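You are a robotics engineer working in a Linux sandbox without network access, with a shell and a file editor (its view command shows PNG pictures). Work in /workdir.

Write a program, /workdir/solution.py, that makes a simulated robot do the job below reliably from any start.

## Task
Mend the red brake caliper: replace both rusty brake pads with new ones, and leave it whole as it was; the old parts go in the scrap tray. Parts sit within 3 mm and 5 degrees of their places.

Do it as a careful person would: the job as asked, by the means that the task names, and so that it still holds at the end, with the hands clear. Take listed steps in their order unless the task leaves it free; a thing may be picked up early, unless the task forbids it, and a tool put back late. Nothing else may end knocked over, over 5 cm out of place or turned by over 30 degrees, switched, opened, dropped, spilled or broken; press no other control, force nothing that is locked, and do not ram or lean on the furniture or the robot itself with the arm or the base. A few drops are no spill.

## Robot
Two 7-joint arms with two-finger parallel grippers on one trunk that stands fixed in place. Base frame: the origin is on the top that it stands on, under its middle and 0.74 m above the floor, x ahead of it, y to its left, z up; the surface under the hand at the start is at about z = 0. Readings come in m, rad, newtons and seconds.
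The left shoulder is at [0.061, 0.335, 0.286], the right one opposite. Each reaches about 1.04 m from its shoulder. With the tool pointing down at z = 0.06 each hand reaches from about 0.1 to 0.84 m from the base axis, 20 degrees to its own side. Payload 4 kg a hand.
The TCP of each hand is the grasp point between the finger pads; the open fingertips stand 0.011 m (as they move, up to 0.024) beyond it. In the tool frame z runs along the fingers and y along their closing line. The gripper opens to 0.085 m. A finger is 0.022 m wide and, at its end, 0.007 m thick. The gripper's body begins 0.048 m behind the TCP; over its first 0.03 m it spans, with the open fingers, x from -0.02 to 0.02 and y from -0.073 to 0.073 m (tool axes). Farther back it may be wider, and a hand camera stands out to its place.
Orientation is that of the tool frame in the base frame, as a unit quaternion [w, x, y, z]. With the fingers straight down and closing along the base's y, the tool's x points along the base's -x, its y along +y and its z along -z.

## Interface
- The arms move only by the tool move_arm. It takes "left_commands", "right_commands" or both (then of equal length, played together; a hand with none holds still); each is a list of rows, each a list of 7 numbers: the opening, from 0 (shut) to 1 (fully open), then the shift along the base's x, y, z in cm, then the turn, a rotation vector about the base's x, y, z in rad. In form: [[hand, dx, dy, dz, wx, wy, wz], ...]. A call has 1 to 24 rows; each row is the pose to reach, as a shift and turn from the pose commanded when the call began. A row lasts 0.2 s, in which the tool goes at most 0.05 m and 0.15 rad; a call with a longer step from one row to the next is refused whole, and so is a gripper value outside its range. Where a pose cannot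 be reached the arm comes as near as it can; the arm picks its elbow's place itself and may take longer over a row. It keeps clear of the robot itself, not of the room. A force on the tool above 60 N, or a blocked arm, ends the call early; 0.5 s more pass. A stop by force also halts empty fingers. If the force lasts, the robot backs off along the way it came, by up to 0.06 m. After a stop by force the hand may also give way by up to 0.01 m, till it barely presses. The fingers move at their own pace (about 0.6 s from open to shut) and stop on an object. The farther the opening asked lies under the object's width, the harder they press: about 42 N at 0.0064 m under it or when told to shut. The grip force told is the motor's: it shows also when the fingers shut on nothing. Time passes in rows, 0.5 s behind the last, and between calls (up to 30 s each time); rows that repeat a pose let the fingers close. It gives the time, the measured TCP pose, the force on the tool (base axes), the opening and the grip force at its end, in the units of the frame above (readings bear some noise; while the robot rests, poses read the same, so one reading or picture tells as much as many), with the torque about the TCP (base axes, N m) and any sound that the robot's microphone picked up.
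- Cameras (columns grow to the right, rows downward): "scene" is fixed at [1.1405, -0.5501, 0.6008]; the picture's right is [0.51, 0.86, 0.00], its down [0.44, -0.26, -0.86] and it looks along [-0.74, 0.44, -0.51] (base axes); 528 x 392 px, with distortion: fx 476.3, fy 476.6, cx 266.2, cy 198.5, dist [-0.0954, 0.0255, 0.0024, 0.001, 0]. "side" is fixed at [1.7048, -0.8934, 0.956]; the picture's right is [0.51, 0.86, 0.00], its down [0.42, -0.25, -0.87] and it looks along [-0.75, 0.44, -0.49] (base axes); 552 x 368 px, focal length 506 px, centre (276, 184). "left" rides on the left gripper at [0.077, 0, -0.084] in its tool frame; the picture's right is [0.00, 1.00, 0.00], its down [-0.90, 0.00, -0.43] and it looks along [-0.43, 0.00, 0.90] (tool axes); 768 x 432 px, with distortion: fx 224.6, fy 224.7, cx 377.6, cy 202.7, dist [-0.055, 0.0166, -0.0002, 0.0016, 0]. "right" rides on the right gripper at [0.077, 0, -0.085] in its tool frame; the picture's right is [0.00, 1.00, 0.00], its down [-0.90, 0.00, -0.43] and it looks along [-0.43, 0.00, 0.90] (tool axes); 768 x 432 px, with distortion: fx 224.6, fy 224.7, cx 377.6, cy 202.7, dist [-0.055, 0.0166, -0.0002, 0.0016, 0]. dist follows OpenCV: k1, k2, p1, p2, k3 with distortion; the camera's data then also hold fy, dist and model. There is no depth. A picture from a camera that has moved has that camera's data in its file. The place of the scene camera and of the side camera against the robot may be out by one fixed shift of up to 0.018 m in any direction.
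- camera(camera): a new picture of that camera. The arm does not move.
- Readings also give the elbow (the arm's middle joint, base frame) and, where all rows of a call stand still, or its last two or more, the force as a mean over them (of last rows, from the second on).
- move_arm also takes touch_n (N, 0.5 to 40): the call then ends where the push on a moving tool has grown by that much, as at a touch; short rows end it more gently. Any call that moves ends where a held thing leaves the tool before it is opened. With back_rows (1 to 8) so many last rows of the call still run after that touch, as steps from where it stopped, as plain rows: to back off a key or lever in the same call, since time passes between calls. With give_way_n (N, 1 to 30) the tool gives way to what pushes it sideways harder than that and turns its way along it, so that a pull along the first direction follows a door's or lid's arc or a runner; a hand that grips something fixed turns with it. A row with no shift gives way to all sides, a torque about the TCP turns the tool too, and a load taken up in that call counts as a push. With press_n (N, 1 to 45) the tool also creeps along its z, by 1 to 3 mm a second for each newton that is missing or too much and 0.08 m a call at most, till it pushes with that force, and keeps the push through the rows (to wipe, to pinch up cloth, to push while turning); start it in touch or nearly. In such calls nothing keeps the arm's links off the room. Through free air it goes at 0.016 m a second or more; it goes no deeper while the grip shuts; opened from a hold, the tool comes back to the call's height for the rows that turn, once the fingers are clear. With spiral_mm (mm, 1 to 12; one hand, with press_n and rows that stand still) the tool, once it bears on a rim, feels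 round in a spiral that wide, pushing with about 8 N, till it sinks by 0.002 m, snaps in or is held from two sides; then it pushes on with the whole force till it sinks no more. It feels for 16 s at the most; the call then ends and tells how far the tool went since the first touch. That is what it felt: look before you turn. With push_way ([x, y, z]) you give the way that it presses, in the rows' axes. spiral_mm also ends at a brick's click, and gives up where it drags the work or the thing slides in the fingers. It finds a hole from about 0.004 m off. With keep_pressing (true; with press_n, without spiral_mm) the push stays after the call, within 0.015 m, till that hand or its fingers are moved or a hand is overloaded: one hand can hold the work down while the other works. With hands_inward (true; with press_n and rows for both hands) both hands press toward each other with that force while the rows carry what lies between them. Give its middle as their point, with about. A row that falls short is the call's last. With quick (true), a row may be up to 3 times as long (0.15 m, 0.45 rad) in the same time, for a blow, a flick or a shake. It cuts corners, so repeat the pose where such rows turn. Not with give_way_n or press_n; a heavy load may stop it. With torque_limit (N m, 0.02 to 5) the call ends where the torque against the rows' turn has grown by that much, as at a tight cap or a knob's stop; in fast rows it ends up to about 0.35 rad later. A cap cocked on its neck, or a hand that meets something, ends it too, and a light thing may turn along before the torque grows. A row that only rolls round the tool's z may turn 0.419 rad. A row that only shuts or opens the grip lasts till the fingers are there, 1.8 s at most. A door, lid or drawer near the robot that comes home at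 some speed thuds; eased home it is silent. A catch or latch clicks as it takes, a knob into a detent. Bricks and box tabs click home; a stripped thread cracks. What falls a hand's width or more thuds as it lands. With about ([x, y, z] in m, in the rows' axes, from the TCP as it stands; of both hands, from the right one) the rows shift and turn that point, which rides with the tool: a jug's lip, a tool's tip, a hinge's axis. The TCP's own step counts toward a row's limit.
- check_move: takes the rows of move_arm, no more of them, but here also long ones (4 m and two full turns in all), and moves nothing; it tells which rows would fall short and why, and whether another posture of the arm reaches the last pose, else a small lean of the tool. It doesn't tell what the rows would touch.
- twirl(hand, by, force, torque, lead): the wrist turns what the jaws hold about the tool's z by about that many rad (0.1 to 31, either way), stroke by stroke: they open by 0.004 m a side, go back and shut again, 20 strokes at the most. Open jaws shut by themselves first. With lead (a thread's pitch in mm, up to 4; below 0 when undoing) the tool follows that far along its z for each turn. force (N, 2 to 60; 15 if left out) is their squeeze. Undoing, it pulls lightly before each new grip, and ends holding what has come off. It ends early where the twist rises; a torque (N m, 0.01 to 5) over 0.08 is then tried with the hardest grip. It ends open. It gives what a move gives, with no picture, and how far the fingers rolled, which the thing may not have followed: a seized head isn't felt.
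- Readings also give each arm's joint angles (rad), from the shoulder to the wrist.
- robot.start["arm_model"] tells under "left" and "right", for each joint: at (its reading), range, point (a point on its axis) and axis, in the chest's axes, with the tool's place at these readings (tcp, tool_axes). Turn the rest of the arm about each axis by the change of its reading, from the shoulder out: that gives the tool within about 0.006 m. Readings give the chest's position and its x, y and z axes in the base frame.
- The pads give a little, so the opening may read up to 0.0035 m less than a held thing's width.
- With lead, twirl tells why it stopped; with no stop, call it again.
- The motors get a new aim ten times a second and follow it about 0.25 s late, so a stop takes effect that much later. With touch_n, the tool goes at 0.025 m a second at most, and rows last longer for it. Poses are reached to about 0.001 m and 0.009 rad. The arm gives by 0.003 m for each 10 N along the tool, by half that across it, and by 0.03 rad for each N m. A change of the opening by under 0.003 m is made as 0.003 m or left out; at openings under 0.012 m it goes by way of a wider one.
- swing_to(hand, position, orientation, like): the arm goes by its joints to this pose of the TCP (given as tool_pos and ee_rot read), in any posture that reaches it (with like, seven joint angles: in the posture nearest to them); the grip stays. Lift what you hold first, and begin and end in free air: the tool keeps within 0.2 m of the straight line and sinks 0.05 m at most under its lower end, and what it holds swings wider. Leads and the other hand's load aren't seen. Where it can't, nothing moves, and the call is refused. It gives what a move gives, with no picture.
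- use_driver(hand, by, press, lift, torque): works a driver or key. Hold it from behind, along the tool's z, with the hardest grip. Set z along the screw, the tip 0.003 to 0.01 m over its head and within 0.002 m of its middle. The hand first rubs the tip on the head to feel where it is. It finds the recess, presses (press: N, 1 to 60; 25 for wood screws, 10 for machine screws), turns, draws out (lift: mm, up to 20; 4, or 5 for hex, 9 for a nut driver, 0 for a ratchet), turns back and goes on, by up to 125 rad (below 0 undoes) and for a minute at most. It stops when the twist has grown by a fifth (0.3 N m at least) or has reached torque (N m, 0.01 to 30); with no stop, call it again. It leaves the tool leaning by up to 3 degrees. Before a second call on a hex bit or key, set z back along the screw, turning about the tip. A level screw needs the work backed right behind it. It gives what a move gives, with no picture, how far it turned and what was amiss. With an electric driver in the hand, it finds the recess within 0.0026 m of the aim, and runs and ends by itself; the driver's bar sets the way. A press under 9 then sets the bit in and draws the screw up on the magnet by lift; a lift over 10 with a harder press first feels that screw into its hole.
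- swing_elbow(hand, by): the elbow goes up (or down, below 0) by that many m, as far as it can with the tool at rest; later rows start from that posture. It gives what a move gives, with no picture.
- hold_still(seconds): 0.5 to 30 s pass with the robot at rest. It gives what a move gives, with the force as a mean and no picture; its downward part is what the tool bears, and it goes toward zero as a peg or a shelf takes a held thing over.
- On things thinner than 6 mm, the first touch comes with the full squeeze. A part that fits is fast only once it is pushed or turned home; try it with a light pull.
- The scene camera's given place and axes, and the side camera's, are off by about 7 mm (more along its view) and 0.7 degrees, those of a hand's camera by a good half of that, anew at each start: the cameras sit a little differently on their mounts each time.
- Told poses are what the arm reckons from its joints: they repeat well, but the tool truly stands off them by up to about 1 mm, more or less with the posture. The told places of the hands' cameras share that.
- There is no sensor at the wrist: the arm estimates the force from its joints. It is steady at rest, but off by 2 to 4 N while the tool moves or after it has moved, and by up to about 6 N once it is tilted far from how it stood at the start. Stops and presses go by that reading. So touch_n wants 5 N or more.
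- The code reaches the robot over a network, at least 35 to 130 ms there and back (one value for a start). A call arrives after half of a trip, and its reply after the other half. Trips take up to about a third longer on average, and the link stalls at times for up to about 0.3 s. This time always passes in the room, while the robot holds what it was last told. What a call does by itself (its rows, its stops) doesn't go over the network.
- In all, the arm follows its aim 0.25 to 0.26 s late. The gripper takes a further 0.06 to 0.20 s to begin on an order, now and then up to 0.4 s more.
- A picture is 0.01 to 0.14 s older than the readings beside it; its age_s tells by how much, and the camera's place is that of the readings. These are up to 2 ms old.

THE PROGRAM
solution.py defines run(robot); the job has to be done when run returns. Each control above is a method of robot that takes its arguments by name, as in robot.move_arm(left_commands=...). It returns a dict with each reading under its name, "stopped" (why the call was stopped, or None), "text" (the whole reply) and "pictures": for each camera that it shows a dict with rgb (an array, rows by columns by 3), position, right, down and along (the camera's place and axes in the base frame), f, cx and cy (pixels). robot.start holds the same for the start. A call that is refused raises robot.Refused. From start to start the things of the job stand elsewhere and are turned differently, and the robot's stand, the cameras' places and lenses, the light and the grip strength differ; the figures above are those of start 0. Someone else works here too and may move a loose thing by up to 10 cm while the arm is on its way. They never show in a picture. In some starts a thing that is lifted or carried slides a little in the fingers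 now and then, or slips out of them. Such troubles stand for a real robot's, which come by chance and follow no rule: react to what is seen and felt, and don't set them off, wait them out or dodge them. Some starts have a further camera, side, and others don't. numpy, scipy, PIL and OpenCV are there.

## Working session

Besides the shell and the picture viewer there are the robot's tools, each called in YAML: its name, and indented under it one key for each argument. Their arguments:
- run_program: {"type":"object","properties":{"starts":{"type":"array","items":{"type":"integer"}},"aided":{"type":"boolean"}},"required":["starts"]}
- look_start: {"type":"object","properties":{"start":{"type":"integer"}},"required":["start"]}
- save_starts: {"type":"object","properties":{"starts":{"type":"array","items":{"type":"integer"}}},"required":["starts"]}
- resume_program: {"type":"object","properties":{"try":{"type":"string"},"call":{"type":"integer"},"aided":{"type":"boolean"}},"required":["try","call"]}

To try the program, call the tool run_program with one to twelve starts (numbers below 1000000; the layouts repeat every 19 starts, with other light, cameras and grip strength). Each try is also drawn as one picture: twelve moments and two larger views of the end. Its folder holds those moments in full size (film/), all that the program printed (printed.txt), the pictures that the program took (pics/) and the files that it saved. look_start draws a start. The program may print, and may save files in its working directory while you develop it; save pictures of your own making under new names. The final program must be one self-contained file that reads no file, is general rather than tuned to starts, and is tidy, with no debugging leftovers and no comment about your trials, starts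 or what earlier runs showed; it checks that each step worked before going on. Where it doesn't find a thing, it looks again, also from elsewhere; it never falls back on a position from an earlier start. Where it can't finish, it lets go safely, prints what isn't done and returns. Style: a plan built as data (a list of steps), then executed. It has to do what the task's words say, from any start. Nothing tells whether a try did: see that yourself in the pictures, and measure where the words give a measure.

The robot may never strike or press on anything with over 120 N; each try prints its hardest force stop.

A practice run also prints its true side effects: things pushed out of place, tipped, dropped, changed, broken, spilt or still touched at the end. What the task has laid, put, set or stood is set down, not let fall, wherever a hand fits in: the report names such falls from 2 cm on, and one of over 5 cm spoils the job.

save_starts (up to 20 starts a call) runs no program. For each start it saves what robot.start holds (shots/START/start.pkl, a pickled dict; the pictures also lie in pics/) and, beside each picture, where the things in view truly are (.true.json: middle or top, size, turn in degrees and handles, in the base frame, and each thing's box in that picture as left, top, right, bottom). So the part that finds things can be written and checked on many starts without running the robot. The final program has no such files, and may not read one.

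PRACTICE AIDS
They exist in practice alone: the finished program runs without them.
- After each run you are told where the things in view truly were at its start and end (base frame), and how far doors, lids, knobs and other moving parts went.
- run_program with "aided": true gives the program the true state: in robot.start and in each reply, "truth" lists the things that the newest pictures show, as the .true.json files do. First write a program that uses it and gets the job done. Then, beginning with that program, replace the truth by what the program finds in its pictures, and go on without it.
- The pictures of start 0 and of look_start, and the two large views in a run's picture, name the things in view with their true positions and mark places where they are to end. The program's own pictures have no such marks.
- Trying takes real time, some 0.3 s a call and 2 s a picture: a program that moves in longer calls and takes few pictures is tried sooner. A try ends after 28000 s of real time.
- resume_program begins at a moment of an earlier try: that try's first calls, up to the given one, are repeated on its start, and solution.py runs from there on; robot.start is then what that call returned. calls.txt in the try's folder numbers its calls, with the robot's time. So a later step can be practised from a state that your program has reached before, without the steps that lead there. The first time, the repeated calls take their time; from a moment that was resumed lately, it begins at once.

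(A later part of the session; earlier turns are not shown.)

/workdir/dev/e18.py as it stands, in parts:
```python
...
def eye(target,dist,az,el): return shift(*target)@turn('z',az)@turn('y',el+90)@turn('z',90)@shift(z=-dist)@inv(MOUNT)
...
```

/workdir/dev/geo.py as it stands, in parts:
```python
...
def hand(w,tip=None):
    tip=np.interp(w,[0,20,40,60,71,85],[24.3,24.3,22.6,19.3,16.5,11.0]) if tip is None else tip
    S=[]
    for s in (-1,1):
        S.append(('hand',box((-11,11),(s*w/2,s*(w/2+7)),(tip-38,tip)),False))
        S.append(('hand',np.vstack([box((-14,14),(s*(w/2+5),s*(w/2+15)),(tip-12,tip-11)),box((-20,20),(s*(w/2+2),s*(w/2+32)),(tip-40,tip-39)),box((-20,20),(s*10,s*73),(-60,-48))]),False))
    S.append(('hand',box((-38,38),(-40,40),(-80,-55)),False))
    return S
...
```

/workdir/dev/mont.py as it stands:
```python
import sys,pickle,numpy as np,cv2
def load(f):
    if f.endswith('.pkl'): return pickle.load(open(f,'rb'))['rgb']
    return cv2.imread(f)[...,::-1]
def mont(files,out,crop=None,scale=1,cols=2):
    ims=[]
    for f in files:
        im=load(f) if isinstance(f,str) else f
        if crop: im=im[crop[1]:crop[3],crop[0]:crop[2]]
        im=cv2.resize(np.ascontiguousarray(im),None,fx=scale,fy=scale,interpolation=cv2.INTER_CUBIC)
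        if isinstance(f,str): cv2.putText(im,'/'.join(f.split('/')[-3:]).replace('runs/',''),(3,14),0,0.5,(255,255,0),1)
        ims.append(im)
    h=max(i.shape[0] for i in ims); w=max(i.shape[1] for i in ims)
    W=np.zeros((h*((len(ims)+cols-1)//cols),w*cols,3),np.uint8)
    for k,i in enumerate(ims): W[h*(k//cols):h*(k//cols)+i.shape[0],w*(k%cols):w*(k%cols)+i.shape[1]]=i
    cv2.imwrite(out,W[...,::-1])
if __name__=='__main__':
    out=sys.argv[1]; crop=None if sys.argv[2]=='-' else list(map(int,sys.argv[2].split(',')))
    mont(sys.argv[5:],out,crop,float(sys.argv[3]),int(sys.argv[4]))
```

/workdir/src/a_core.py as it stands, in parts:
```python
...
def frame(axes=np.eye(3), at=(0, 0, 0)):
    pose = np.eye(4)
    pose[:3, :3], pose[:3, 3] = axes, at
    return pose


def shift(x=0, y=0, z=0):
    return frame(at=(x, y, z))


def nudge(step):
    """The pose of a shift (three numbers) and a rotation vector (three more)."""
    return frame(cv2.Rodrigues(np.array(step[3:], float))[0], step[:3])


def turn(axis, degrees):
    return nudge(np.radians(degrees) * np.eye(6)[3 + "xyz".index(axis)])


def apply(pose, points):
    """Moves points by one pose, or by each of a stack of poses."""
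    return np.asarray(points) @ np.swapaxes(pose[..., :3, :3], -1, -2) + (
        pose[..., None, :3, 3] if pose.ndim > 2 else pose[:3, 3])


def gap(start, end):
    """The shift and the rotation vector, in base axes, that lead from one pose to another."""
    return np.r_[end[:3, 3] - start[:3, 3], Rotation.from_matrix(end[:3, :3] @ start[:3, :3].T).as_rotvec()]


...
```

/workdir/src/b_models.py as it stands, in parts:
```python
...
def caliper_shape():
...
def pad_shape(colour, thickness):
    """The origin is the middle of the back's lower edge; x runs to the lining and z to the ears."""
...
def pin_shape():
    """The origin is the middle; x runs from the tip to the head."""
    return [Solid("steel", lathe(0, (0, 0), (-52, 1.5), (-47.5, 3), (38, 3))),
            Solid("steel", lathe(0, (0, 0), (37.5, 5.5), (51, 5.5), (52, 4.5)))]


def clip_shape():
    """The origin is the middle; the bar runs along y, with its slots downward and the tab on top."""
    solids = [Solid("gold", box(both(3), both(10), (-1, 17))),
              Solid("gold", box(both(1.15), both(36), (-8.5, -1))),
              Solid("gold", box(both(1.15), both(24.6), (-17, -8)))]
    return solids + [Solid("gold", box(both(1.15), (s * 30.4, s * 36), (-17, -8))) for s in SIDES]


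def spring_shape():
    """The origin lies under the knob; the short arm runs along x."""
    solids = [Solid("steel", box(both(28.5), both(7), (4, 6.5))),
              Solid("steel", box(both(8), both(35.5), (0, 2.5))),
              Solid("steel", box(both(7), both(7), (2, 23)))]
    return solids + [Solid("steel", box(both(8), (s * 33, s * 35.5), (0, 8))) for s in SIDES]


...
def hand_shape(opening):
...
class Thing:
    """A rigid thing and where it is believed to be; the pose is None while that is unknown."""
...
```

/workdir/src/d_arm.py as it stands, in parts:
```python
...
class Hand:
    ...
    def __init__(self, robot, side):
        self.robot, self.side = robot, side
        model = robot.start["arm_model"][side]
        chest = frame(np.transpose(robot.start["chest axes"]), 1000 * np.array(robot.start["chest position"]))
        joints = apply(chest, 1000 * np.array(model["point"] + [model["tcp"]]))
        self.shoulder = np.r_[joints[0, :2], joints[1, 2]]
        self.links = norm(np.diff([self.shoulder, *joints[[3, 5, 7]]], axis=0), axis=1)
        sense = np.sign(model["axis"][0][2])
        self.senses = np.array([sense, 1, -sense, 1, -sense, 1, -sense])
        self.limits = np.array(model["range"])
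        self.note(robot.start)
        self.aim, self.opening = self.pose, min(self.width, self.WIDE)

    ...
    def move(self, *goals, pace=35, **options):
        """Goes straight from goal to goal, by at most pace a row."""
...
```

run_program:
  starts: [1,2,3,4,5,6,7,8,9,10,12,15]
  aided: true

```text
start 1: the program ran to its end; ended at 116 s after 47 calls; force stops 0; side effects: none; picture: runs/019_start1/film.png
truly, at the start (base frame, m): new brake pad middle [0.145, 0.202, 0.036], turned -90.0 degrees; new brake pad middle [0.145, 0.138, 0.036], turned -90.0 degrees; cross spring middle [0.165, -0.07, 0.095], turned -90.0 degrees; pad pin middle [0.138, -0.072, 0.096], turned 178.0 degrees; pad pin middle [0.192, -0.072, 0.096], turned 178.0 degrees; pin clip middle [0.165, -0.029, 0.106], turned -90.0 degrees; rusty brake pad middle [0.165, -0.048, 0.072], turned -90.0 degrees; rusty brake pad middle [0.165, -0.092, 0.072], turned 90.0 degrees; scrap top [0.224, -0.352, 0.004], turned -105.0 degrees; leaflet middle [0.43, 0.022, 0.133], turned -89.0 degrees; scrap tray middle [0.224, -0.352, 0.015], turned -105.0 degrees
truly, at the end (base frame, m): new brake pad middle [0.145, 0.202, 0.036], turned -90.0 degrees; new brake pad middle [0.145, 0.138, 0.036], turned -90.0 degrees; cross spring middle [0.165, -0.07, 0.095], turned -90.0 degrees; pad pin middle [0.138, -0.072, 0.096], turned 178.0 degrees; pad pin middle [0.192, -0.072, 0.096], turned 178.0 degrees; pin clip middle [0.165, -0.029, 0.106], turned -90.0 degrees; rusty brake pad middle [0.165, -0.048, 0.072], turned -90.0 degrees; rusty brake pad middle [0.165, -0.092, 0.072], turned 90.0 degrees; scrap top [0.224, -0.352, 0.004], turned -105.0 degrees; scrap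 tray middle [0.224, -0.352, 0.015], turned -105.0 degrees; leaflet middle [0.43, 0.022, 0.133], turned -89.0 degrees
park True [-0.1  0.1  0.1  1.4 -0.   1.6  0. ]
o0 True [ 211.4 -129.3  342.6] [-0.6  0.1 -0.4] None
o1 True [193.1  -0.2 342.6] [-0.7  0.4  0.6] None
o2 True [ 90.5 -80.5 342.6] [-1.2  0.7  0.1] None
c0 True [162.5 -64.1 133.8] [-0.6 -0.3  0.3] None
c1 True [159.1 -72.5 133.8] [ 0.5  0.5 -0.5] None
c2 True [167.5 -75.9 133.8] [ 0.2 -0.2 -0.1] None
c3 True [170.9 -67.5 133.8] [ 0.4 -0.6 -0.2] None
r0 True [161.6 167.2 149.6] [ 0.5 -0.   1.2] None
r1 True [128.4 172.8 149.6] [-0.2  0.   0.8] None
t0 True [ 237.8 -385.6  124. ] [ 0.1  0.1 -0. ] None
t1 True [ 246.2 -323.3  124. ] [ 0.4 -0.1 -0.2] None

start 2: the program ran to its end; ended at 130 s after 47 calls; force stops 0; side effects: none; picture: runs/019_start2/film.png
truly, at the start (base frame, m): new brake pad middle [0.198, -0.155, 0.036], turned 0.0 degrees; new brake pad middle [0.262, -0.155, 0.036], turned 0.0 degrees; cross spring middle [0.47, -0.135, 0.095], turned 0.0 degrees; pad pin middle [0.472, -0.162, 0.096], turned -92.0 degrees; pad pin middle [0.472, -0.108, 0.096], turned -92.0 degrees; pin clip middle [0.429, -0.135, 0.106], turned 0.0 degrees; rusty brake pad middle [0.448, -0.135, 0.072], turned 0.0 degrees; rusty brake pad middle [0.492, -0.135, 0.072], turned 180.0 degrees; scrap top [0.692, -0.103, 0.004], turned 31.0 degrees; leaflet middle [0.515, 0.155, 0.133], turned -9.0 degrees
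truly, at the end (base frame, m): new brake pad middle [0.198, -0.155, 0.036], turned 0.0 degrees; new brake pad middle [0.262, -0.155, 0.036], turned 0.0 degrees; cross spring middle [0.47, -0.135, 0.095], turned 0.0 degrees; pad pin middle [0.472, -0.162, 0.096], turned -92.0 degrees; pad pin middle [0.472, -0.108, 0.096], turned -92.0 degrees; pin clip middle [0.429, -0.135, 0.106], turned 0.0 degrees; rusty brake pad middle [0.448, -0.135, 0.072], turned 0.0 degrees; rusty brake pad middle [0.492, -0.135, 0.072], turned 180.0 degrees; scrap top [0.692, -0.103, 0.004], turned 31.0 degrees; scrap tray middle [0.692, -0.103, 0.015], turned 31.0 degrees; leaflet middle [0.515, 0.155, 0.133], turned -9.0 degrees
park True [-0.1  0.1  0.1  1.4 -0.   1.6  0. ]
o0 True [ 464.  -210.   342.6] [ 0.2 -0.2 -0.1] None
o1 True [ 537.9 -102.7  342.6] [ 0.  -0.2 -0.5] None
o2 True [408.  -92.3 342.6] [-0.7 -0.4 -0.3] None
c0 True [ 472.2 -128.9  133.8] [-0.2  0.1  0.6] None
c1 True [ 463.9 -132.8  133.8] [-1.   0.2 -0. ] None
c2 True [ 467.8 -141.1  133.8] [ 0.1 -0.7 -0.2] None
c3 True [ 476.1 -137.2  133.8] [-0.1 -0.4 -0.2] None
r0 True [ 246.3 -159.1  149.6] [-0.1  0.3 -0.2] None
r1 True [ 225.4 -138.8  149.6] [0.2 0.6 0.1] None
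t0 True [ 697.7 -118.8  128.6] [ 0.4 -0.2 -0.2] None
t1 True [686.3 -87.2 128.6] [ 0.3 -1.   0.1] None

start 3: the program ran to its end; ended at 127 s after 47 calls; force stops 0; side effects: none; picture: runs/019_start3/film.png
truly, at the start (base frame, m): new brake pad middle [0.198, -0.155, 0.036], turned 0.0 degrees; new brake pad middle [0.262, -0.155, 0.036], turned 0.0 degrees; cross spring middle [0.47, -0.135, 0.095], turned 0.0 degrees; pad pin middle [0.472, -0.162, 0.096], turned -92.0 degrees; pad pin middle [0.472, -0.108, 0.096], turned -92.0 degrees; pin clip middle [0.429, -0.135, 0.106], turned 0.0 degrees; rusty brake pad middle [0.448, -0.135, 0.072], turned 0.0 degrees; rusty brake pad middle [0.492, -0.135, 0.072], turned 180.0 degrees; scrap top [0.68, -0.135, 0.004], turned -20.0 degrees; leaflet middle [0.415, 0.112, 0.133], turned -11.0 degrees
truly, at the end (base frame, m): new brake pad middle [0.198, -0.155, 0.036], turned 0.0 degrees; new brake pad middle [0.262, -0.155, 0.036], turned 0.0 degrees; cross spring middle [0.47, -0.135, 0.095], turned 0.0 degrees; pad pin middle [0.472, -0.162, 0.096], turned -92.0 degrees; pad pin middle [0.472, -0.108, 0.096], turned -92.0 degrees; pin clip middle [0.429, -0.135, 0.106], turned 0.0 degrees; rusty brake pad middle [0.448, -0.135, 0.072], turned 0.0 degrees; rusty brake pad middle [0.492, -0.135, 0.072], turned 180.0 degrees; scrap top [0.68, -0.135, 0.004], turned -20.0 degrees; scrap tray middle [0.68, -0.135, 0.015], turned -20.0 degrees; leaflet middle [0.415, 0.112, 0.133], turned -11.0 degrees
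park True [-0.1  0.1  0.1  1.4 -0.   1.6  0. ]
o0 True [ 464.  -210.   342.6] [-0.3  0.3 -0.6] None
o1 True [ 537.9 -102.7  342.6] [0.3 0.  0.1] None
o2 True [408.  -92.3 342.6] [ 0.3  0.5 -0.6] None
c0 True [ 472.2 -128.9  133.8] [-0.1 -0.2  0.7] None
c1 True [ 463.9 -132.8  133.8] [ 0.3  0.6 -0.2] None
c2 True [ 467.8 -141.1  133.8] [ 0.3 -0.4  0.2] None
c3 True [ 476.1 -137.2  133.8] [-0.3  0.1 -0.1] None
r0 True [ 246.3 -159.1  149.6] [ 1.  -0.   0.6] None
r1 True [ 225.4 -138.8  149.6] [ 0.1  0.5 -0.3] None
t0 True [ 685.  -151.   128.6] [ 0.3 -0.  -0.9] None
t1 True [ 675.  -119.   128.6] [ 0.1 -0.7 -1. ] None

start 4: the program ran to its end; ended at 130 s after 47 calls; force stops 0; side effects: none; picture: runs/019_start4/film.png
truly, at the start (base frame, m): new brake pad middle [0.198, -0.155, 0.036], turned 0.0 degrees; new brake pad middle [0.262, -0.155, 0.036], turned 0.0 degrees; cross spring middle [0.47, -0.135, 0.095], turned 0.0 degrees; pad pin middle [0.472, -0.162, 0.096], turned -92.0 degrees; pad pin middle [0.472, -0.108, 0.096], turned -92.0 degrees; pin clip middle [0.429, -0.135, 0.106], turned 0.0 degrees; rusty brake pad middle [0.448, -0.135, 0.072], turned 0.0 degrees; rusty brake pad middle [0.492, -0.135, 0.072], turned 180.0 degrees; scrap top [0.699, -0.152, 0.004], turned 28.0 degrees; leaflet middle [0.419, 0.154, 0.133], turned 17.0 degrees; scrap tray middle [0.699, -0.152, 0.015], turned 28.0 degrees
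truly, at the end (base frame, m): new brake pad middle [0.198, -0.155, 0.036], turned 0.0 degrees; new brake pad middle [0.262, -0.155, 0.036], turned 0.0 degrees; cross spring middle [0.47, -0.135, 0.095], turned 0.0 degrees; pad pin middle [0.472, -0.162, 0.096], turned -92.0 degrees; pad pin middle [0.472, -0.108, 0.096], turned -92.0 degrees; pin clip middle [0.429, -0.135, 0.106], turned 0.0 degrees; rusty brake pad middle [0.448, -0.135, 0.072], turned 0.0 degrees; rusty brake pad middle [0.492, -0.135, 0.072], turned 180.0 degrees; scrap top [0.699, -0.152, 0.004], turned 28.0 degrees; scrap tray middle [0.699, -0.152, 0.015], turned 28.0 degrees; leaflet middle [0.419, 0.154, 0.133], turned 17.0 degrees
park True [-0.1  0.1  0.1  1.4 -0.   1.6  0. ]
o0 True [ 464.  -210.   342.6] [-0.  -0.7  0.4] None
o1 True [ 538.  -102.7  342.6] [ 0.1  0.3 -0.8] None
o2 True [408.  -92.3 342.6] [ 0.1 -0.4 -0.1] None
c0 True [ 472.2 -128.9  133.8] [0.2 0.1 0.3] None
c1 True [ 463.9 -132.8  133.8] [-0.2 -0.  -0.2] None
c2 True [ 467.8 -141.1  133.8] [ 0.3  0.1 -0. ] None
c3 True [ 476.1 -137.2  133.8] [ 0.1 -0.4 -0.6] None
r0 True [ 246.3 -159.1  149.6] [-0.  -0.1 -0.6] None
r1 True [ 225.4 -138.8  149.6] [ 0.   0.1 -0.6] None
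t0 True [ 703.5 -168.2  128.6] [-0.5 -0.2 -0.4] None
t1 True [ 694.5 -135.8  128.6] [-0.2  0.4 -1.5] None

start 5: the program ran to its end; ended at 124 s after 47 calls; force stops 0; side effects: none; picture: runs/019_start5/film.png
truly, at the start (base frame, m): new brake pad middle [0.198, -0.155, 0.036], turned 0.0 degrees; new brake pad middle [0.262, -0.155, 0.036], turned 0.0 degrees; cross spring middle [0.47, -0.135, 0.095], turned 0.0 degrees; pad pin middle [0.472, -0.162, 0.096], turned -92.0 degrees; pad pin middle [0.472, -0.108, 0.096], turned -92.0 degrees; pin clip middle [0.429, -0.135, 0.106], turned 0.0 degrees; rusty brake pad middle [0.448, -0.135, 0.072], turned 0.0 degrees; rusty brake pad middle [0.492, -0.135, 0.072], turned 180.0 degrees; scrap top [0.727, -0.183, 0.004], turned 33.0 degrees; leaflet middle [0.47, 0.13, 0.133], turned -8.0 degrees
truly, at the end (base frame, m): new brake pad middle [0.198, -0.155, 0.036], turned 0.0 degrees; new brake pad middle [0.262, -0.155, 0.036], turned 0.0 degrees; cross spring middle [0.47, -0.135, 0.095], turned 0.0 degrees; pad pin middle [0.472, -0.162, 0.096], turned -92.0 degrees; pad pin middle [0.472, -0.108, 0.096], turned -92.0 degrees; pin clip middle [0.429, -0.135, 0.106], turned 0.0 degrees; rusty brake pad middle [0.448, -0.135, 0.072], turned 0.0 degrees; rusty brake pad middle [0.492, -0.135, 0.072], turned 180.0 degrees; scrap top [0.727, -0.183, 0.004], turned 33.0 degrees; scrap tray middle [0.727, -0.183, 0.015], turned 33.0 degrees; leaflet middle [0.47, 0.13, 0.133], turned -8.0 degrees
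park True [-0.1  0.1  0.1  1.4 -0.   1.6  0. ]
o0 True [ 464.  -210.   342.6] [0.4 0.6 0. ] None
o1 True [ 538.  -102.7  342.6] [-0.1  0.8  0. ] None
o2 True [408.  -92.3 342.6] [ 0.1 -0.2  0.1] None
c0 True [ 472.2 -128.9  133.8] [0.3 0.3 0.4] None
c1 True [ 463.9 -132.8  133.8] [0.5 0.2 1.1] None
c2 True [ 467.8 -141.1  133.8] [ 0.  -0.1 -0.4] None
c3 True [ 476.1 -137.2  133.8] [-0.2 -0.5  0.5] None
r0 True [ 246.3 -159.1  149.6] [ 0.6 -0.8  0.1] None
r1 True [ 225.4 -138.8  149.6] [ 0.3 -0.  -0.6] None
t0 True [ 730.6 -199.4  128.6] [-0.2 -0.4 -0.8] None
t1 True [ 723.4 -166.6  128.6] [-0.3 -0.3 -1.1] None

start 6: the program ran to its end; ended at 101 s after 47 calls; force stops 0; side effects: none; picture: runs/019_start6/film.png
truly, at the start (base frame, m): new brake pad middle [0.802, 0.155, 0.036], turned 180.0 degrees; new brake pad middle [0.738, 0.155, 0.036], turned 180.0 degrees; cross spring middle [0.53, 0.135, 0.095], turned 180.0 degrees; pad pin middle [0.528, 0.162, 0.096], turned 88.0 degrees; pad pin middle [0.528, 0.108, 0.096], turned 88.0 degrees; pin clip middle [0.571, 0.135, 0.106], turned 180.0 degrees; rusty brake pad middle [0.552, 0.135, 0.072], turned 180.0 degrees; rusty brake pad middle [0.508, 0.135, 0.072], turned 0.0 degrees; scrap top [0.256, 0.244, 0.004], turned -162.0 degrees; leaflet middle [0.57, -0.138, 0.133], turned -169.0 degrees; scrap tray middle [0.256, 0.244, 0.015], turned -162.0 degrees
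truly, at the end (base frame, m): new brake pad middle [0.802, 0.155, 0.036], turned 180.0 degrees; new brake pad middle [0.738, 0.155, 0.036], turned 180.0 degrees; cross spring middle [0.53, 0.135, 0.095], turned 180.0 degrees; pad pin middle [0.528, 0.162, 0.096], turned 88.0 degrees; pad pin middle [0.528, 0.108, 0.096], turned 88.0 degrees; pin clip middle [0.571, 0.135, 0.106], turned -180.0 degrees; rusty brake pad middle [0.552, 0.135, 0.072], turned 180.0 degrees; rusty brake pad middle [0.508, 0.135, 0.072], turned 0.0 degrees; scrap top [0.256, 0.244, 0.004], turned -162.0 degrees; scrap tray middle [0.256, 0.244, 0.015], turned -162.0 degrees; leaflet middle [0.57, -0.138, 0.133], turned -169.0 degrees
park True [ 0.   0.1 -0.1  1.4  0.   1.6 -0. ]
o0 True [470.3  89.2 342.6] [0.2 0.1 0.7] None
o1 True [599.5 106.2 342.6] [-0.2 -0.5  0.4] None
o2 True [520.2 209.6 342.6] [-0.4  0.1  0.1] None
c0 True [535.9 137.5 133.8] [-0.2 -0.6  1.2] None
c1 True [527.5 140.9 133.8] [ 0.1 -0.4 -0.3] None
c2 True [524.1 132.5 133.8] [ 0.1 -0.7  0.5] None
c3 True [532.5 129.1 133.8] [0.1 0.6 0.2] None
r0 False [744.9 128.8 145. ] [ 70.    0.9 -34.4] None
r1 False [759.9 189.9 145. ] [-0.3 -0.7 -1. ] None
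t0 True [260.  207.9 124. ] [-0.8  0.3  0.3] None
t1 True [285.2 265.5 124. ] [ 0.3 -0.5 -0. ] None

start 7: the program ran to its end; ended at 114 s after 47 calls; force stops 0; side effects: none; picture: runs/019_start7/film.png
truly, at the start (base frame, m): new brake pad middle [0.198, -0.155, 0.036], turned 0.0 degrees; new brake pad middle [0.262, -0.155, 0.036], turned 0.0 degrees; cross spring middle [0.47, -0.135, 0.095], turned 0.0 degrees; pad pin middle [0.472, -0.162, 0.096], turned -92.0 degrees; pad pin middle [0.472, -0.108, 0.096], turned -92.0 degrees; pin clip middle [0.429, -0.135, 0.106], turned 0.0 degrees; rusty brake pad middle [0.448, -0.135, 0.072], turned 0.0 degrees; rusty brake pad middle [0.492, -0.135, 0.072], turned 180.0 degrees; scrap top [0.785, -0.157, 0.004], turned -2.0 degrees; leaflet middle [0.521, 0.155, 0.133], turned 6.0 degrees
truly, at the end (base frame, m): new brake pad middle [0.198, -0.155, 0.036], turned 0.0 degrees; new brake pad middle [0.262, -0.155, 0.036], turned 0.0 degrees; cross spring middle [0.47, -0.135, 0.095], turned 0.0 degrees; pad pin middle [0.472, -0.162, 0.096], turned -92.0 degrees; pad pin middle [0.472, -0.108, 0.096], turned -92.0 degrees; pin clip middle [0.429, -0.135, 0.106], turned 0.0 degrees; rusty brake pad middle [0.448, -0.135, 0.072], turned 0.0 degrees; rusty brake pad middle [0.492, -0.135, 0.072], turned 180.0 degrees; scrap top [0.785, -0.157, 0.004], turned -2.0 degrees; scrap tray middle [0.785, -0.157, 0.015], turned -2.0 degrees; leaflet middle [0.521, 0.155, 0.133], turned 6.0 degrees
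park True [-0.1  0.1  0.1  1.4 -0.   1.6  0. ]
o0 True [ 464.  -210.   342.6] [-0.3 -0.6 -0.3] None
o1 True [ 538.  -102.7  342.6] [ 0.3  0.2 -0.2] None
o2 True [408.  -92.3 342.6] [-0.2  0.   0. ] None
c0 True [ 472.2 -128.9  133.8] [ 0.1  0.1 -0. ] None
c1 True [ 463.9 -132.8  133.8] [0.2 0.8 0.2] None
c2 True [ 467.8 -141.1  133.8] [-0.4 -0.1 -0. ] None
c3 True [ 476.1 -137.2  133.8] [ 0.2  0.3 -0.6] None
r0 True [ 246.3 -159.1  149.6] [ 0.6  0.2 -0.6] None
r1 True [ 225.4 -138.8  149.6] [-0.3 -0.  -0.4] None
t0 False [ 774.6 -191.8  124. ] [103.8 -10.5 -23.7] None
t1 False [ 760.1 -130.6  124. ] [ 0.1  0.7 -0.4] None

start 8: the program ran to its end; ended at 103 s after 47 calls; force stops 0; side effects: none; picture: runs/019_start8/film.png
truly, at the start (base frame, m): new brake pad middle [0.802, 0.155, 0.036], turned 180.0 degrees; new brake pad middle [0.738, 0.155, 0.036], turned 180.0 degrees; cross spring middle [0.53, 0.135, 0.095], turned 180.0 degrees; pad pin middle [0.528, 0.162, 0.096], turned 88.0 degrees; pad pin middle [0.528, 0.108, 0.096], turned 88.0 degrees; pin clip middle [0.571, 0.135, 0.106], turned 180.0 degrees; rusty brake pad middle [0.552, 0.135, 0.072], turned 180.0 degrees; rusty brake pad middle [0.508, 0.135, 0.072], turned 0.0 degrees; scrap top [0.292, 0.253, 0.004], turned -170.0 degrees; leaflet middle [0.605, -0.166, 0.133], turned -166.0 degrees; scrap tray middle [0.292, 0.253, 0.015], turned -170.0 degrees
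truly, at the end (base frame, m): new brake pad middle [0.802, 0.155, 0.036], turned 180.0 degrees; new brake pad middle [0.738, 0.155, 0.036], turned 180.0 degrees; cross spring middle [0.53, 0.135, 0.095], turned 180.0 degrees; pad pin middle [0.528, 0.162, 0.096], turned 88.0 degrees; pad pin middle [0.528, 0.108, 0.096], turned 88.0 degrees; pin clip middle [0.571, 0.135, 0.106], turned -180.0 degrees; rusty brake pad middle [0.552, 0.135, 0.072], turned 180.0 degrees; rusty brake pad middle [0.508, 0.135, 0.072], turned 0.0 degrees; scrap top [0.292, 0.253, 0.004], turned -170.0 degrees; scrap tray middle [0.292, 0.253, 0.015], turned -170.0 degrees; leaflet middle [0.605, -0.166, 0.133], turned -166.0 degrees
park True [ 0.1  0.1 -0.1  1.4  0.   1.6 -0. ]
o0 True [470.3  89.2 342.6] [-0.5  0.3  0. ] None
o1 True [599.5 106.2 342.6] [-0.1  0.3 -1.1] None
o2 True [520.2 209.6 342.6] [ 0.6 -0.3 -0.1] None
c0 True [535.9 137.5 133.8] [ 0.3  0.2 -0.5] None
c1 True [527.5 140.9 133.8] [-0.3 -0.1 -0.1] None
c2 True [524.1 132.5 133.8] [-0.2 -0.1  0.1] None
c3 True [532.5 129.1 133.8] [ 0.1 -0.  -0.1] None
r0 False [744.9 128.8 145. ] [ 69.5  -0.1 -33.7] None
r1 False [759.9 189.9 145. ] [ 0.6 -0.3  0.1] None
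t0 True [295.4 236.5 128.6] [ 0.1 -0.3 -0.2] None
t1 True [304.6 264.2 128.6] [0.3 0.3 0.2] None

start 9: the program ran to its end; ended at 101 s after 47 calls; force stops 0; side effects: none; picture: runs/019_start9/film.png
truly, at the start (base frame, m): new brake pad middle [0.802, 0.155, 0.036], turned 180.0 degrees; new brake pad middle [0.738, 0.155, 0.036], turned 180.0 degrees; cross spring middle [0.53, 0.135, 0.095], turned 180.0 degrees; pad pin middle [0.528, 0.162, 0.096], turned 88.0 degrees; pad pin middle [0.528, 0.108, 0.096], turned 88.0 degrees; pin clip middle [0.571, 0.135, 0.106], turned 180.0 degrees; rusty brake pad middle [0.552, 0.135, 0.072], turned 180.0 degrees; rusty brake pad middle [0.508, 0.135, 0.072], turned 0.0 degrees; scrap top [0.227, 0.252, 0.004], turned 170.0 degrees; scrap tray middle [0.227, 0.252, 0.015], turned 170.0 degrees; leaflet middle [0.63, -0.085, 0.133], turned -164.0 degrees
truly, at the end (base frame, m): new brake pad middle [0.802, 0.155, 0.036], turned 180.0 degrees; new brake pad middle [0.738, 0.155, 0.036], turned 180.0 degrees; cross spring middle [0.53, 0.135, 0.095], turned 180.0 degrees; pad pin middle [0.528, 0.162, 0.096], turned 88.0 degrees; pad pin middle [0.528, 0.108, 0.096], turned 88.0 degrees; pin clip middle [0.571, 0.135, 0.106], turned -180.0 degrees; rusty brake pad middle [0.552, 0.135, 0.072], turned 180.0 degrees; rusty brake pad middle [0.508, 0.135, 0.072], turned 0.0 degrees; scrap top [0.227, 0.252, 0.004], turned 170.0 degrees; scrap tray middle [0.227, 0.252, 0.015], turned 170.0 degrees
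park True [ 0.1  0.1 -0.2  1.4  0.   1.6 -0. ]
o0 True [470.3  89.2 342.6] [-0.7 -0.1  0.3] None
o1 True [599.5 106.2 342.6] [ 0.   0.3 -0.6] None
o2 True [520.2 209.6 342.6] [0.6 0.  0.6] None
c0 True [535.9 137.5 133.8] [ 0.   0.5 -0. ] None
c1 True [527.5 140.9 133.8] [0.  0.1 0.5] None
c2 True [524.1 132.5 133.8] [-0.3  0.   0.3] None
c3 True [532.5 129.1 133.8] [ 0.1 -0.3 -0.1] None
r0 False [744.9 128.8 145. ] [ 69.6   1.3 -34.2] None
r1 False [759.9 189.9 145. ] [ 0.2  0.7 -0.3] None
t0 True [230.2 215.8 124. ] [-0.2  0.1  1. ] None
t1 True [256.7 272.8 124. ] [0.5 0.1 0.1] None

start 10: the program ran to its end; ended at 132 s after 47 calls; force stops 0; side effects: none; picture: runs/019_start10/film.png
truly, at the start (base frame, m): new brake pad middle [0.198, -0.155, 0.036], turned 0.0 degrees; new brake pad middle [0.262, -0.155, 0.036], turned 0.0 degrees; cross spring middle [0.47, -0.135, 0.095], turned 0.0 degrees; pad pin middle [0.472, -0.162, 0.096], turned -92.0 degrees; pad pin middle [0.472, -0.108, 0.096], turned -92.0 degrees; pin clip middle [0.429, -0.135, 0.106], turned 0.0 degrees; rusty brake pad middle [0.448, -0.135, 0.072], turned 0.0 degrees; rusty brake pad middle [0.492, -0.135, 0.072], turned 180.0 degrees; scrap top [0.751, -0.118, 0.004], turned -13.0 degrees; leaflet middle [0.423, 0.123, 0.133], turned -5.0 degrees
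truly, at the end (base frame, m): new brake pad middle [0.198, -0.155, 0.036], turned 0.0 degrees; new brake pad middle [0.262, -0.155, 0.036], turned 0.0 degrees; cross spring middle [0.47, -0.135, 0.095], turned 0.0 degrees; pad pin middle [0.472, -0.162, 0.096], turned -92.0 degrees; pad pin middle [0.472, -0.108, 0.096], turned -92.0 degrees; pin clip middle [0.429, -0.135, 0.106], turned 0.0 degrees; rusty brake pad middle [0.448, -0.135, 0.072], turned 0.0 degrees; rusty brake pad middle [0.492, -0.135, 0.072], turned 180.0 degrees; scrap top [0.751, -0.118, 0.004], turned -13.0 degrees; scrap tray middle [0.751, -0.118, 0.015], turned -13.0 degrees; leaflet middle [0.423, 0.123, 0.133], turned -5.0 degrees
park True [-0.1  0.1  0.1  1.4 -0.   1.6  0. ]
o0 True [ 464.  -210.   342.6] [ 0.1 -0.3 -0.1] None
o1 True [ 538.  -102.7  342.6] [ 0.7 -0.4  0. ] None
o2 True [408.1 -92.3 342.6] [-0.4  0.1  0.2] None
c0 True [ 472.2 -128.9  133.8] [-0.   0.2 -0. ] None
c1 True [ 463.9 -132.8  133.8] [-0.4 -0.5 -0.6] None
c2 True [ 467.8 -141.1  133.8] [ 0.3  0.2 -0.2] None
c3 True [ 476.1 -137.2  133.8] [0.2 0.4 0.5] None
r0 True [ 246.3 -159.1  149.6] [0.8 0.5 0.4] None
r1 True [ 225.4 -138.8  149.6] [ 0.1 -0.1 -0.4] None
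t0 True [ 742.9 -153.4  124. ] [0.3 0.3 0.2] None
t1 True [724.4 -93.3 124. ] [-0.8  0.3 -0.7] None

start 12: the program ran to its end; ended at 102 s after 47 calls; force stops 0; side effects: none; picture: runs/019_start12/film.png
truly, at the start (base frame, m): new brake pad middle [0.802, 0.155, 0.036], turned 180.0 degrees; new brake pad middle [0.738, 0.155, 0.036], turned 180.0 degrees; cross spring middle [0.53, 0.135, 0.095], turned 180.0 degrees; pad pin middle [0.528, 0.162, 0.096], turned 88.0 degrees; pad pin middle [0.528, 0.108, 0.096], turned 88.0 degrees; pin clip middle [0.571, 0.135, 0.106], turned 180.0 degrees; rusty brake pad middle [0.552, 0.135, 0.072], turned 180.0 degrees; rusty brake pad middle [0.508, 0.135, 0.072], turned 0.0 degrees; scrap top [0.258, 0.23, 0.004], turned -176.0 degrees; leaflet middle [0.556, -0.139, 0.133], turned 177.0 degrees; scrap tray middle [0.258, 0.23, 0.015], turned -176.0 degrees
truly, at the end (base frame, m): new brake pad middle [0.802, 0.155, 0.036], turned 180.0 degrees; new brake pad middle [0.738, 0.155, 0.036], turned 180.0 degrees; cross spring middle [0.53, 0.135, 0.095], turned 180.0 degrees; pad pin middle [0.528, 0.162, 0.096], turned 88.0 degrees; pad pin middle [0.528, 0.108, 0.096], turned 88.0 degrees; pin clip middle [0.571, 0.135, 0.106], turned -180.0 degrees; rusty brake pad middle [0.552, 0.135, 0.072], turned 180.0 degrees; rusty brake pad middle [0.508, 0.135, 0.072], turned 0.0 degrees; scrap top [0.258, 0.23, 0.004], turned -176.0 degrees; scrap tray middle [0.258, 0.23, 0.015], turned -176.0 degrees; leaflet middle [0.556, -0.139, 0.133], turned 177.0 degrees
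park True [-0.   0.1  0.   1.4 -0.   1.6 -0. ]
o0 True [470.3  89.2 342.6] [ 0.1 -0.2 -0.2] None
o1 True [599.5 106.2 342.6] [-0.2  0.3  0. ] None
o2 True [520.2 209.6 342.6] [-0.2 -0.3 -0.2] None
c0 True [535.9 137.5 133.8] [-0.6  0.1 -0.3] None
c1 True [527.5 140.9 133.8] [0.5 0.6 0.2] None
c2 True [524.1 132.5 133.8] [-0.  -0.1 -0.4] None
c3 True [532.5 129.1 133.8] [ 0.2 -0.  -0.5] None
r0 False [744.9 128.8 145. ] [ 69.4   0.8 -33.9] None
r1 False [759.9 189.9 145. ] [0.  0.2 0.2] None
t0 True [260.  193.8 124. ] [ 0.   0.1 -0.6] None
t1 True [288.4 249.9 124. ] [ 0.2 -0.9  0.1] None

start 15: the program ran to its end; ended at 118 s after 47 calls; force stops 0; side effects: none; picture: runs/019_start15/film.png
truly, at the start (base frame, m): new brake pad middle [0.145, 0.202, 0.036], turned -90.0 degrees; new brake pad middle [0.145, 0.138, 0.036], turned -90.0 degrees; cross spring middle [0.165, -0.07, 0.095], turned -90.0 degrees; pad pin middle [0.138, -0.072, 0.096], turned 178.0 degrees; pad pin middle [0.192, -0.072, 0.096], turned 178.0 degrees; pin clip middle [0.165, -0.029, 0.106], turned -90.0 degrees; rusty brake pad middle [0.165, -0.048, 0.072], turned -90.0 degrees; rusty brake pad middle [0.165, -0.092, 0.072], turned 90.0 degrees; scrap top [0.22, -0.335, 0.004], turned -69.0 degrees; leaflet middle [0.418, 0.055, 0.133], turned -69.0 degrees; scrap tray middle [0.22, -0.335, 0.015], turned -69.0 degrees
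truly, at the end (base frame, m): new brake pad middle [0.145, 0.202, 0.036], turned -90.0 degrees; new brake pad middle [0.145, 0.138, 0.036], turned -90.0 degrees; cross spring middle [0.165, -0.07, 0.095], turned -90.0 degrees; pad pin middle [0.138, -0.072, 0.096], turned 178.0 degrees; pad pin middle [0.192, -0.072, 0.096], turned 178.0 degrees; pin clip middle [0.165, -0.029, 0.106], turned -90.0 degrees; rusty brake pad middle [0.165, -0.048, 0.072], turned -90.0 degrees; rusty brake pad middle [0.165, -0.092, 0.072], turned 90.0 degrees; scrap top [0.22, -0.335, 0.004], turned -69.0 degrees; scrap tray middle [0.22, -0.335, 0.015], turned -69.0 degrees; leaflet middle [0.418, 0.055, 0.133], turned -69.0 degrees
park True [-0.1  0.1  0.1  1.4 -0.   1.6  0. ]
o0 True [ 211.4 -129.3  342.6] [-0.3 -0.3  0. ] None
o1 True [193.1  -0.2 342.6] [ 0.2  0.5 -0.1] None
o2 True [ 90.5 -80.5 342.6] [-0.3  0.7  0.1] None
c0 True [162.5 -64.1 133.8] [0.5 0.  0.3] None
c1 True [159.1 -72.5 133.8] [-0.5 -0.2  0.4] None
c2 True [167.5 -75.9 133.8] [ 0.  -0.2  0.1] None
c3 True [170.9 -67.5 133.8] [ 0.3 -0.6 -0.1] None
r0 True [161.6 167.2 149.6] [-0.  -0.   0.3] None
r1 True [128.4 172.8 149.6] [0.2 0.3 0.3] None
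t0 True [ 237.1 -367.   124. ] [-0.5  0.1  0.4] None
t1 True [ 239.1 -304.2  124. ] [ 0.2 -0.2 -0.1] None
```

```bash
cd /workdir; cat > src/c_vision.py <<'E'


# --------------------------------------------------------------------------------------- vision

def cast(things, origin, rays):
    """For each ray, the colour of the first solid that it meets and how many ray lengths away."""
    colour, depth = np.full(len(rays), "", "U8"), np.full(len(rays), np.inf)
    for thing in things:
        start, ways = apply(inv(thing.pose), origin), rays @ thing.pose[:3, :3]
        near = np.flatnonzero(norm(np.cross(ways, thing.middle - start), axis=1) < thing.radius * norm(ways, axis=1))
        for solid in thing.solids if len(near) else ():
            slope = ways[near] @ solid.planes[:, :3].T + 1e-12
            reach = -(solid.planes[:, :3] @ start + solid.planes[:, 3]) / slope
            enter = np.where(slope < 0, reach, -np.inf).max(1)
            hit = (0 < enter) & (enter < np.where(slope > 0, reach, np.inf).min(1)) & (enter < depth[near])
            colour[near[hit]], depth[near[hit]] = solid.colour, enter[hit]
    return colour, depth


class View:
    """One picture without its distortion, with the pose of the camera that took it."""

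    def __init__(self, picture, hand=None):
        self.focal = np.array([picture["f"], picture.get("fy", picture["f"])])
        self.centre = np.array([picture["cx"], picture["cy"]])
        self.size = np.array(picture["rgb"].shape[1::-1])
        matrix = np.vstack([np.c_[np.diag(self.focal), self.centre], [0, 0, 1]])
        maps = cv2.initUndistortRectifyMap(matrix, np.array(picture.get("dist", np.zeros(5)), float), None, matrix,
                                           self.size.tolist(), cv2.CV_32F)
        self.rgb = cv2.remap(picture["rgb"], *maps, cv2.INTER_CUBIC, borderMode=cv2.BORDER_REPLICATE).astype(np.float32)
        axes = Rotation.from_matrix(np.c_[picture["right"], picture["down"], picture["along"]]).as_matrix()
        self.pose = frame(axes, 1000 * np.array(picture["position"]))
        self.fingers = [Thing("hand", hand_shape(hand.width), hand.pose)] if hand else []

    def project(self, points):
        """The pixels of points, and their depths."""
        local = apply(inv(self.pose), points)
        return local[..., :2] / np.maximum(local[..., 2:], 1) * self.focal + self.centre, local[..., 2]

    def shows(self, pixels, border=0):
        return np.all((pixels >= border) & (pixels <= self.size - 1 - border), -1)

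    def rays(self, pixels):
        return np.c_[(pixels - self.centre) / self.focal, np.ones(len(pixels))] @ self.pose[:3, :3].T

    def cast(self, things, pixels):
        return cast([*things, *self.fingers], self.pose[:3, 3], self.rays(pixels))

    def outline(self, thing, others):
        """Points on the thing's visible borders between colours: places, pixels and outward normals."""
        found = []
        for solid in thing.solids:
            points = apply(thing.pose, solid.points)
            pixels, depth = self.project(points)
            if not solid.crisp or depth.min() < 20:
                continue
            first = cv2.convexHull(pixels.astype(np.float32), returnPoints=False).ravel()
            second = np.roll(first, -1)
            ways = pixels[second] - pixels[first]
            marks = np.r_[0, np.cumsum(norm(ways, axis=1))]
            spots = np.arange(1, marks[-1], max(2, marks[-1] / 150))
            edge = np.searchsorted(marks, spots) - 1
            share = ((spots - marks[edge]) / np.diff(marks)[edge])[:, None]
            found.append((points[first[edge]] * (1 - share) + points[second[edge]] * share,
                          ways[edge, ::-1] * [1, -1] / np.diff(marks)[edge, None], np.full(len(edge), solid.colour, "U8")))
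        if not found:
            return np.zeros((0, 3)), np.zeros((0, 2)), np.zeros((0, 2))
        points, normals, own = map(np.concatenate, zip(*found))
        pixels, depth = self.project(points)
        probes = pixels + np.array([-2, -0.4, 0.6, 2.5])[:, None, None] * normals
        colour, far = (a.reshape(4, -1) for a in self.cast([thing, *others], probes.reshape(-1, 2)))
        keep = (self.shows(pixels, 8) & (colour[:2] == own).all(0) & (far[1] > depth - 12)
                & ((colour[2:] != own) & (colour[2:] != "hand") & (far[2:] > depth - 3)).all(0))
        return points[keep], pixels[keep], normals[keep]

    def edges(self, pixels, normals, reach):
        """How far along each normal the nearest clear edge lies, and how much it is to be trusted."""
        steps = np.arange(-reach - 1, reach + 1.01, 0.5)
        line = pixels[:, None] + normals[:, None] * steps[:, None]
        profile = sum(cv2.remap(self.rgb, (line + side * normals[:, None, ::-1] * [-1, 1]).astype(np.float32), None,
                                cv2.INTER_CUBIC) for side in (-1, 0, 1)) / 3
        change = norm(profile[:, 2:] - profile[:, :-2], axis=2)
        before, here, after = change[:, :-2], change[:, 1:-1], change[:, 2:]
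        merit = np.minimum(here, 40) * (here >= np.maximum(before, after)) * np.exp(-1.4 * (steps[2:-2] / reach) ** 2)
        best = np.arange(len(pixels)), merit.argmax(1)
        before, here, after = before[best], here[best], after[best]
        return (steps[2:-2][best[1]] + 0.25 * (before - after) / np.minimum(before - 2 * here + after, -1e-6),
                np.minimum(here / 25, 1) * (merit[best] > 3))


def refine(thing, views, others, pivot, spread, lens_spread=(0,) * 6, reaches=(4, 3, 2, 2)):
    """Moves the thing till its outline lies on the pictures' edges.

    It may shift along and turn about the pivot's axes by about spread; with lens_spread, the camera
    moves on its mount too. Gives the share of the outline that lies on edges, and the camera's move.
    """
    scale, total = np.r_[spread, lens_spread].astype(float), np.zeros(12)
    start, cameras, fit = thing.pose, [view.pose for view in views], 0
    for reach in reaches:
        rows = []
        for view in views:
            points, pixels, normals = view.outline(thing, others)
            if len(points):
                seen, held = apply(inv(view.pose), points), apply(inv(pivot), points)
                slope = normals * view.focal / seen[:, 2:]
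                slope = np.c_[slope, -(slope * seen[:, :2]).sum(1) / seen[:, 2]]
                turned = slope @ view.pose[:3, :3].T @ pivot[:3, :3]
                rows.append(np.c_[turned, np.cross(held, turned), -slope, -np.cross(seen, slope),
                                  np.transpose(view.edges(pixels, normals, reach))])
        if not rows:
            break
        rows = np.vstack(rows)
        slopes, offsets, trust, step = rows[:, :12] * scale, rows[:, 12], rows[:, 13], np.zeros(12)
        for _ in range(8):
            weights = trust / (1 + ((offsets - slopes @ step) / max(0.7, reach / 3)) ** 2) ** 2
            step = np.linalg.solve(slopes.T * weights @ slopes + np.eye(12), slopes.T * weights @ offsets - total)
        total += step
        fit = np.mean(trust * (np.abs(offsets - slopes @ step) < 1))
        thing.pose = pivot @ nudge((total * scale)[:6]) @ inv(pivot) @ start
        for view, camera in zip(views, cameras):
            view.pose = camera @ nudge((total * scale)[6:])
    return fit, nudge((total * scale)[6:])
E
cat > dev/lib.py <<'E'
import pickle,glob,json,time,sys,os
for _f in sorted(glob.glob('/workdir/src/*.py')): exec(compile(open(_f).read(),_f,'exec'))
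np.set_printoptions(precision=2,suppress=True,linewidth=170)
exec(open('/workdir/dev/mont.py').read().split('if __name__')[0])
class H_: pass
def V(f,lens=None):
    p=pickle.load(open(f,'rb')); h=H_(); h.pose=frame(p['tR'],1e3*np.array(p['tp'])); h.width=p['width']*1e3
    v=View(p,h); v.truth=p['truth']['things'] if isinstance(p['truth'],dict) else p['truth']; v.tool=h.pose; v.name=f
    if lens is not None: v.pose=v.pose@lens
    return v
def true_caliper(s):
    s%=19
    return shift(530,135)@turn('z',180) if s in (6,8,9,12,16,18) else shift(165,-70)@turn('z',-90) if s in (1,15) else shift(470,-135)
def seated(C,new=False):
    P=lambda:pad_shape('blue',15) if new else pad_shape('rust',8)
    return [Thing('pad',P(),C@shift(-26,0,40)),Thing('pad',P(),C@shift(26,0,40)@turn('z',180)),Thing('spring',spring_shape(),C@shift(z=84)),
      Thing('pin',pin_shape(),C@shift(2,-27.5,96)),Thing('pin',pin_shape(),C@shift(2,27.5,96)),Thing('clip',clip_shape(),C@shift(-41,0,106))]
def draw(v,things,others=(),crop=None,scale=2,around=None,half=60):
    if around is not None:
        u=np.clip(v.project(around)[0],half,v.size-half).astype(int); crop=(u[0]-half,u[1]-half,u[0]+half,u[1]+half)
    crop=crop or (0,0,*v.size)
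    im=cv2.resize(np.clip(v.rgb[crop[1]:crop[3],crop[0]:crop[2]],0,255).astype(np.uint8),None,fx=scale,fy=scale,interpolation=cv2.INTER_CUBIC)
    for t in things:
        for u in v.outline(t,[o for o in [*things,*others] if o is not t])[1]: cv2.circle(im,tuple(np.round(((u-crop[:2]+0.5)*scale-0.5)*4).astype(int).tolist()),2,(0,255,0),-1,shift=2)
    return im
def err(A,B): return gap(B,A)*[1,1,1,57.3,57.3,57.3]
E
cat > /tmp/t.py <<'E'
exec(open('/workdir/dev/lib.py').read())
L={}
for s in (1,2,3,4,5,6,7,8,9,10,12,15):
    t0=time.time(); C=true_caliper(s); vs=[V(f) for f in sorted(glob.glob(f'runs/019_start{s}/[oc]?.pkl'))]; far=vs[4:]
    cal=Thing('caliper',caliper_shape(),C@shift(2,-3)@turn('z',2)); oth=seated(C)
    f1,l1=refine(cal,far,oth,cal.pose,(10,10,0,0,0,.1),(4,4,8,.007,.007,.007),(8,6,4,3))
    for v in vs[:4]: v.pose=v.pose@l1
    f2,l2=refine(cal,vs,oth,cal.pose,(10,10,1,0,0,.1),(4,4,8,.01,.01,.01),(6,4,3,2,2))
    L[s]=l1@l2; print(s,round(f1,2),round(f2,2),err(cal.pose,C),err(l1,np.eye(4)),err(L[s],np.eye(4)),round(time.time()-t0,1))
pickle.dump(L,open('/workdir/dev/lenses.pkl','wb'))
E
python3 /tmp/t.py
```

```text
1 0.73 0.72 [0.32 0.09 0.38 0.   0.   0.24] [ 1.61  0.79 -1.49  0.34  0.27  0.06] [2.45 0.26 0.37 0.3  0.17 0.31] 1.4
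2 0.93 0.88 [ 0.42 -0.36  0.46  0.    0.   -0.01] [0.66 0.26 0.98 0.39 0.18 0.02] [-0.29 -0.08  2.27  0.37  0.3  -0.44] 1.3
3 0.86 0.83 [-0.53 -0.6   0.5   0.    0.    0.07] [ 0.99  1.44 -4.13  0.1   0.33  0.07] [ 0.96  0.71 -2.39  0.03  0.34 -0.06] 1.5
4 0.83 0.78 [ 0.74 -0.62  0.47  0.    0.    0.  ] [-0.29  4.32  1.44 -0.01  0.25  0.09] [-0.15  3.93  3.01 -0.04  0.23  0.05] 1.3
5 0.93 0.89 [0.01 0.25 0.7  0.   0.   0.03] [ 2.68 -2.74 -4.97 -0.03  0.14 -0.04] [ 2.33 -4.46 -3.65 -0.24  0.17 -0.45] 1.3
6 0.94 0.9 [-0.76 -0.15  0.01  0.    0.   -0.13] [-2.29 -2.31 -7.57  0.22 -0.21 -0.03] [-2.43 -3.38 -5.53  0.11 -0.2  -0.06] 1.3
7 0.93 0.9 [ 0.26 -0.18  0.74  0.    0.    0.06] [ 2.64 -2.22 -2.13  0.1  -0.01 -0.11] [ 4.08 -3.49 -0.73 -0.04 -0.19 -0.15] 1.3
8 0.9 0.87 [-0.44 -0.06  0.46  0.    0.    0.33] [-0.67  0.04 -3.46  0.04  0.15  0.08] [-1.37 -0.92 -1.38 -0.05  0.25 -0.19] 1.4
9 0.91 0.85 [-0.31  0.31  0.2   0.    0.   -0.01] [  3.38  -1.81 -13.63  -0.     0.24  -0.01] [  4.    -3.13 -12.04  -0.17   0.16   0.4 ] 1.2
10 0.91 0.86 [-2.4  -0.49  0.08  0.    0.    0.26] [ 1.09 -2.22 -4.06 -0.04 -0.12 -0.08] [ 1.37 -2.66 -1.92 -0.07 -0.17 -0.23] 1.3
12 0.92 0.83 [ 0.64 -0.1   0.39  0.    0.    0.03] [-1.03  0.1  -9.6   0.12  0.33  0.14] [-1.96  0.11 -7.68  0.14  0.45  0.43] 1.2
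15 0.9 0.87 [-0.01  0.76  0.18  0.    0.   -0.07] [ 2.66  1.33 -6.12 -0.39  0.07 -0.09] [ 1.59 -0.1  -3.86 -0.54  0.21 -0.02] 1.3
```

```bash
cd /workdir; cat > /tmp/t.py <<'E'
exec(open('/workdir/dev/lib.py').read())
L=pickle.load(open('dev/lenses.pkl','rb')); s=10
C=true_caliper(s); vs=[V(f,L[s]) for f in sorted(glob.glob(f'runs/019_start{s}/[oc]?.pkl'))]
cal=Thing('caliper',caliper_shape(),C@shift(-2.4,-.5)); oth=seated(cal.pose)
for v in vs:
    c=Thing('caliper',caliper_shape(),cal.pose); print(refine(c,[v],oth,c.pose,(10,10,3,0,0,.1))[0],err(c.pose,C))
mont([draw(v,[cal,*oth],crop=(270,70,490,300),scale=2.3) for v in vs[:3]],'/tmp/a.png',None,1,3)
E
python3 /tmp/t.py
```

```text
0.8724019999121442 [-2.38 -0.59  0.11  0.    0.    0.23]
0.8320185932375136 [-2.51 -0.36  0.06  0.    0.    0.31]
0.8462005001375045 [-2.02 -0.39 -0.09  0.    0.    0.37]
0.880248371619158 [-2.26 -0.44  0.18  0.    0.    0.3 ]
0.9671358585357666 [-3.1  -0.24 -2.69  0.    0.    0.18]
0.8403287765358677 [-3.48 -1.04 -0.98  0.    0.    0.27]
0.9298818635218071 [-2.76 -1.29 -1.86  0.    0.    0.31]
```

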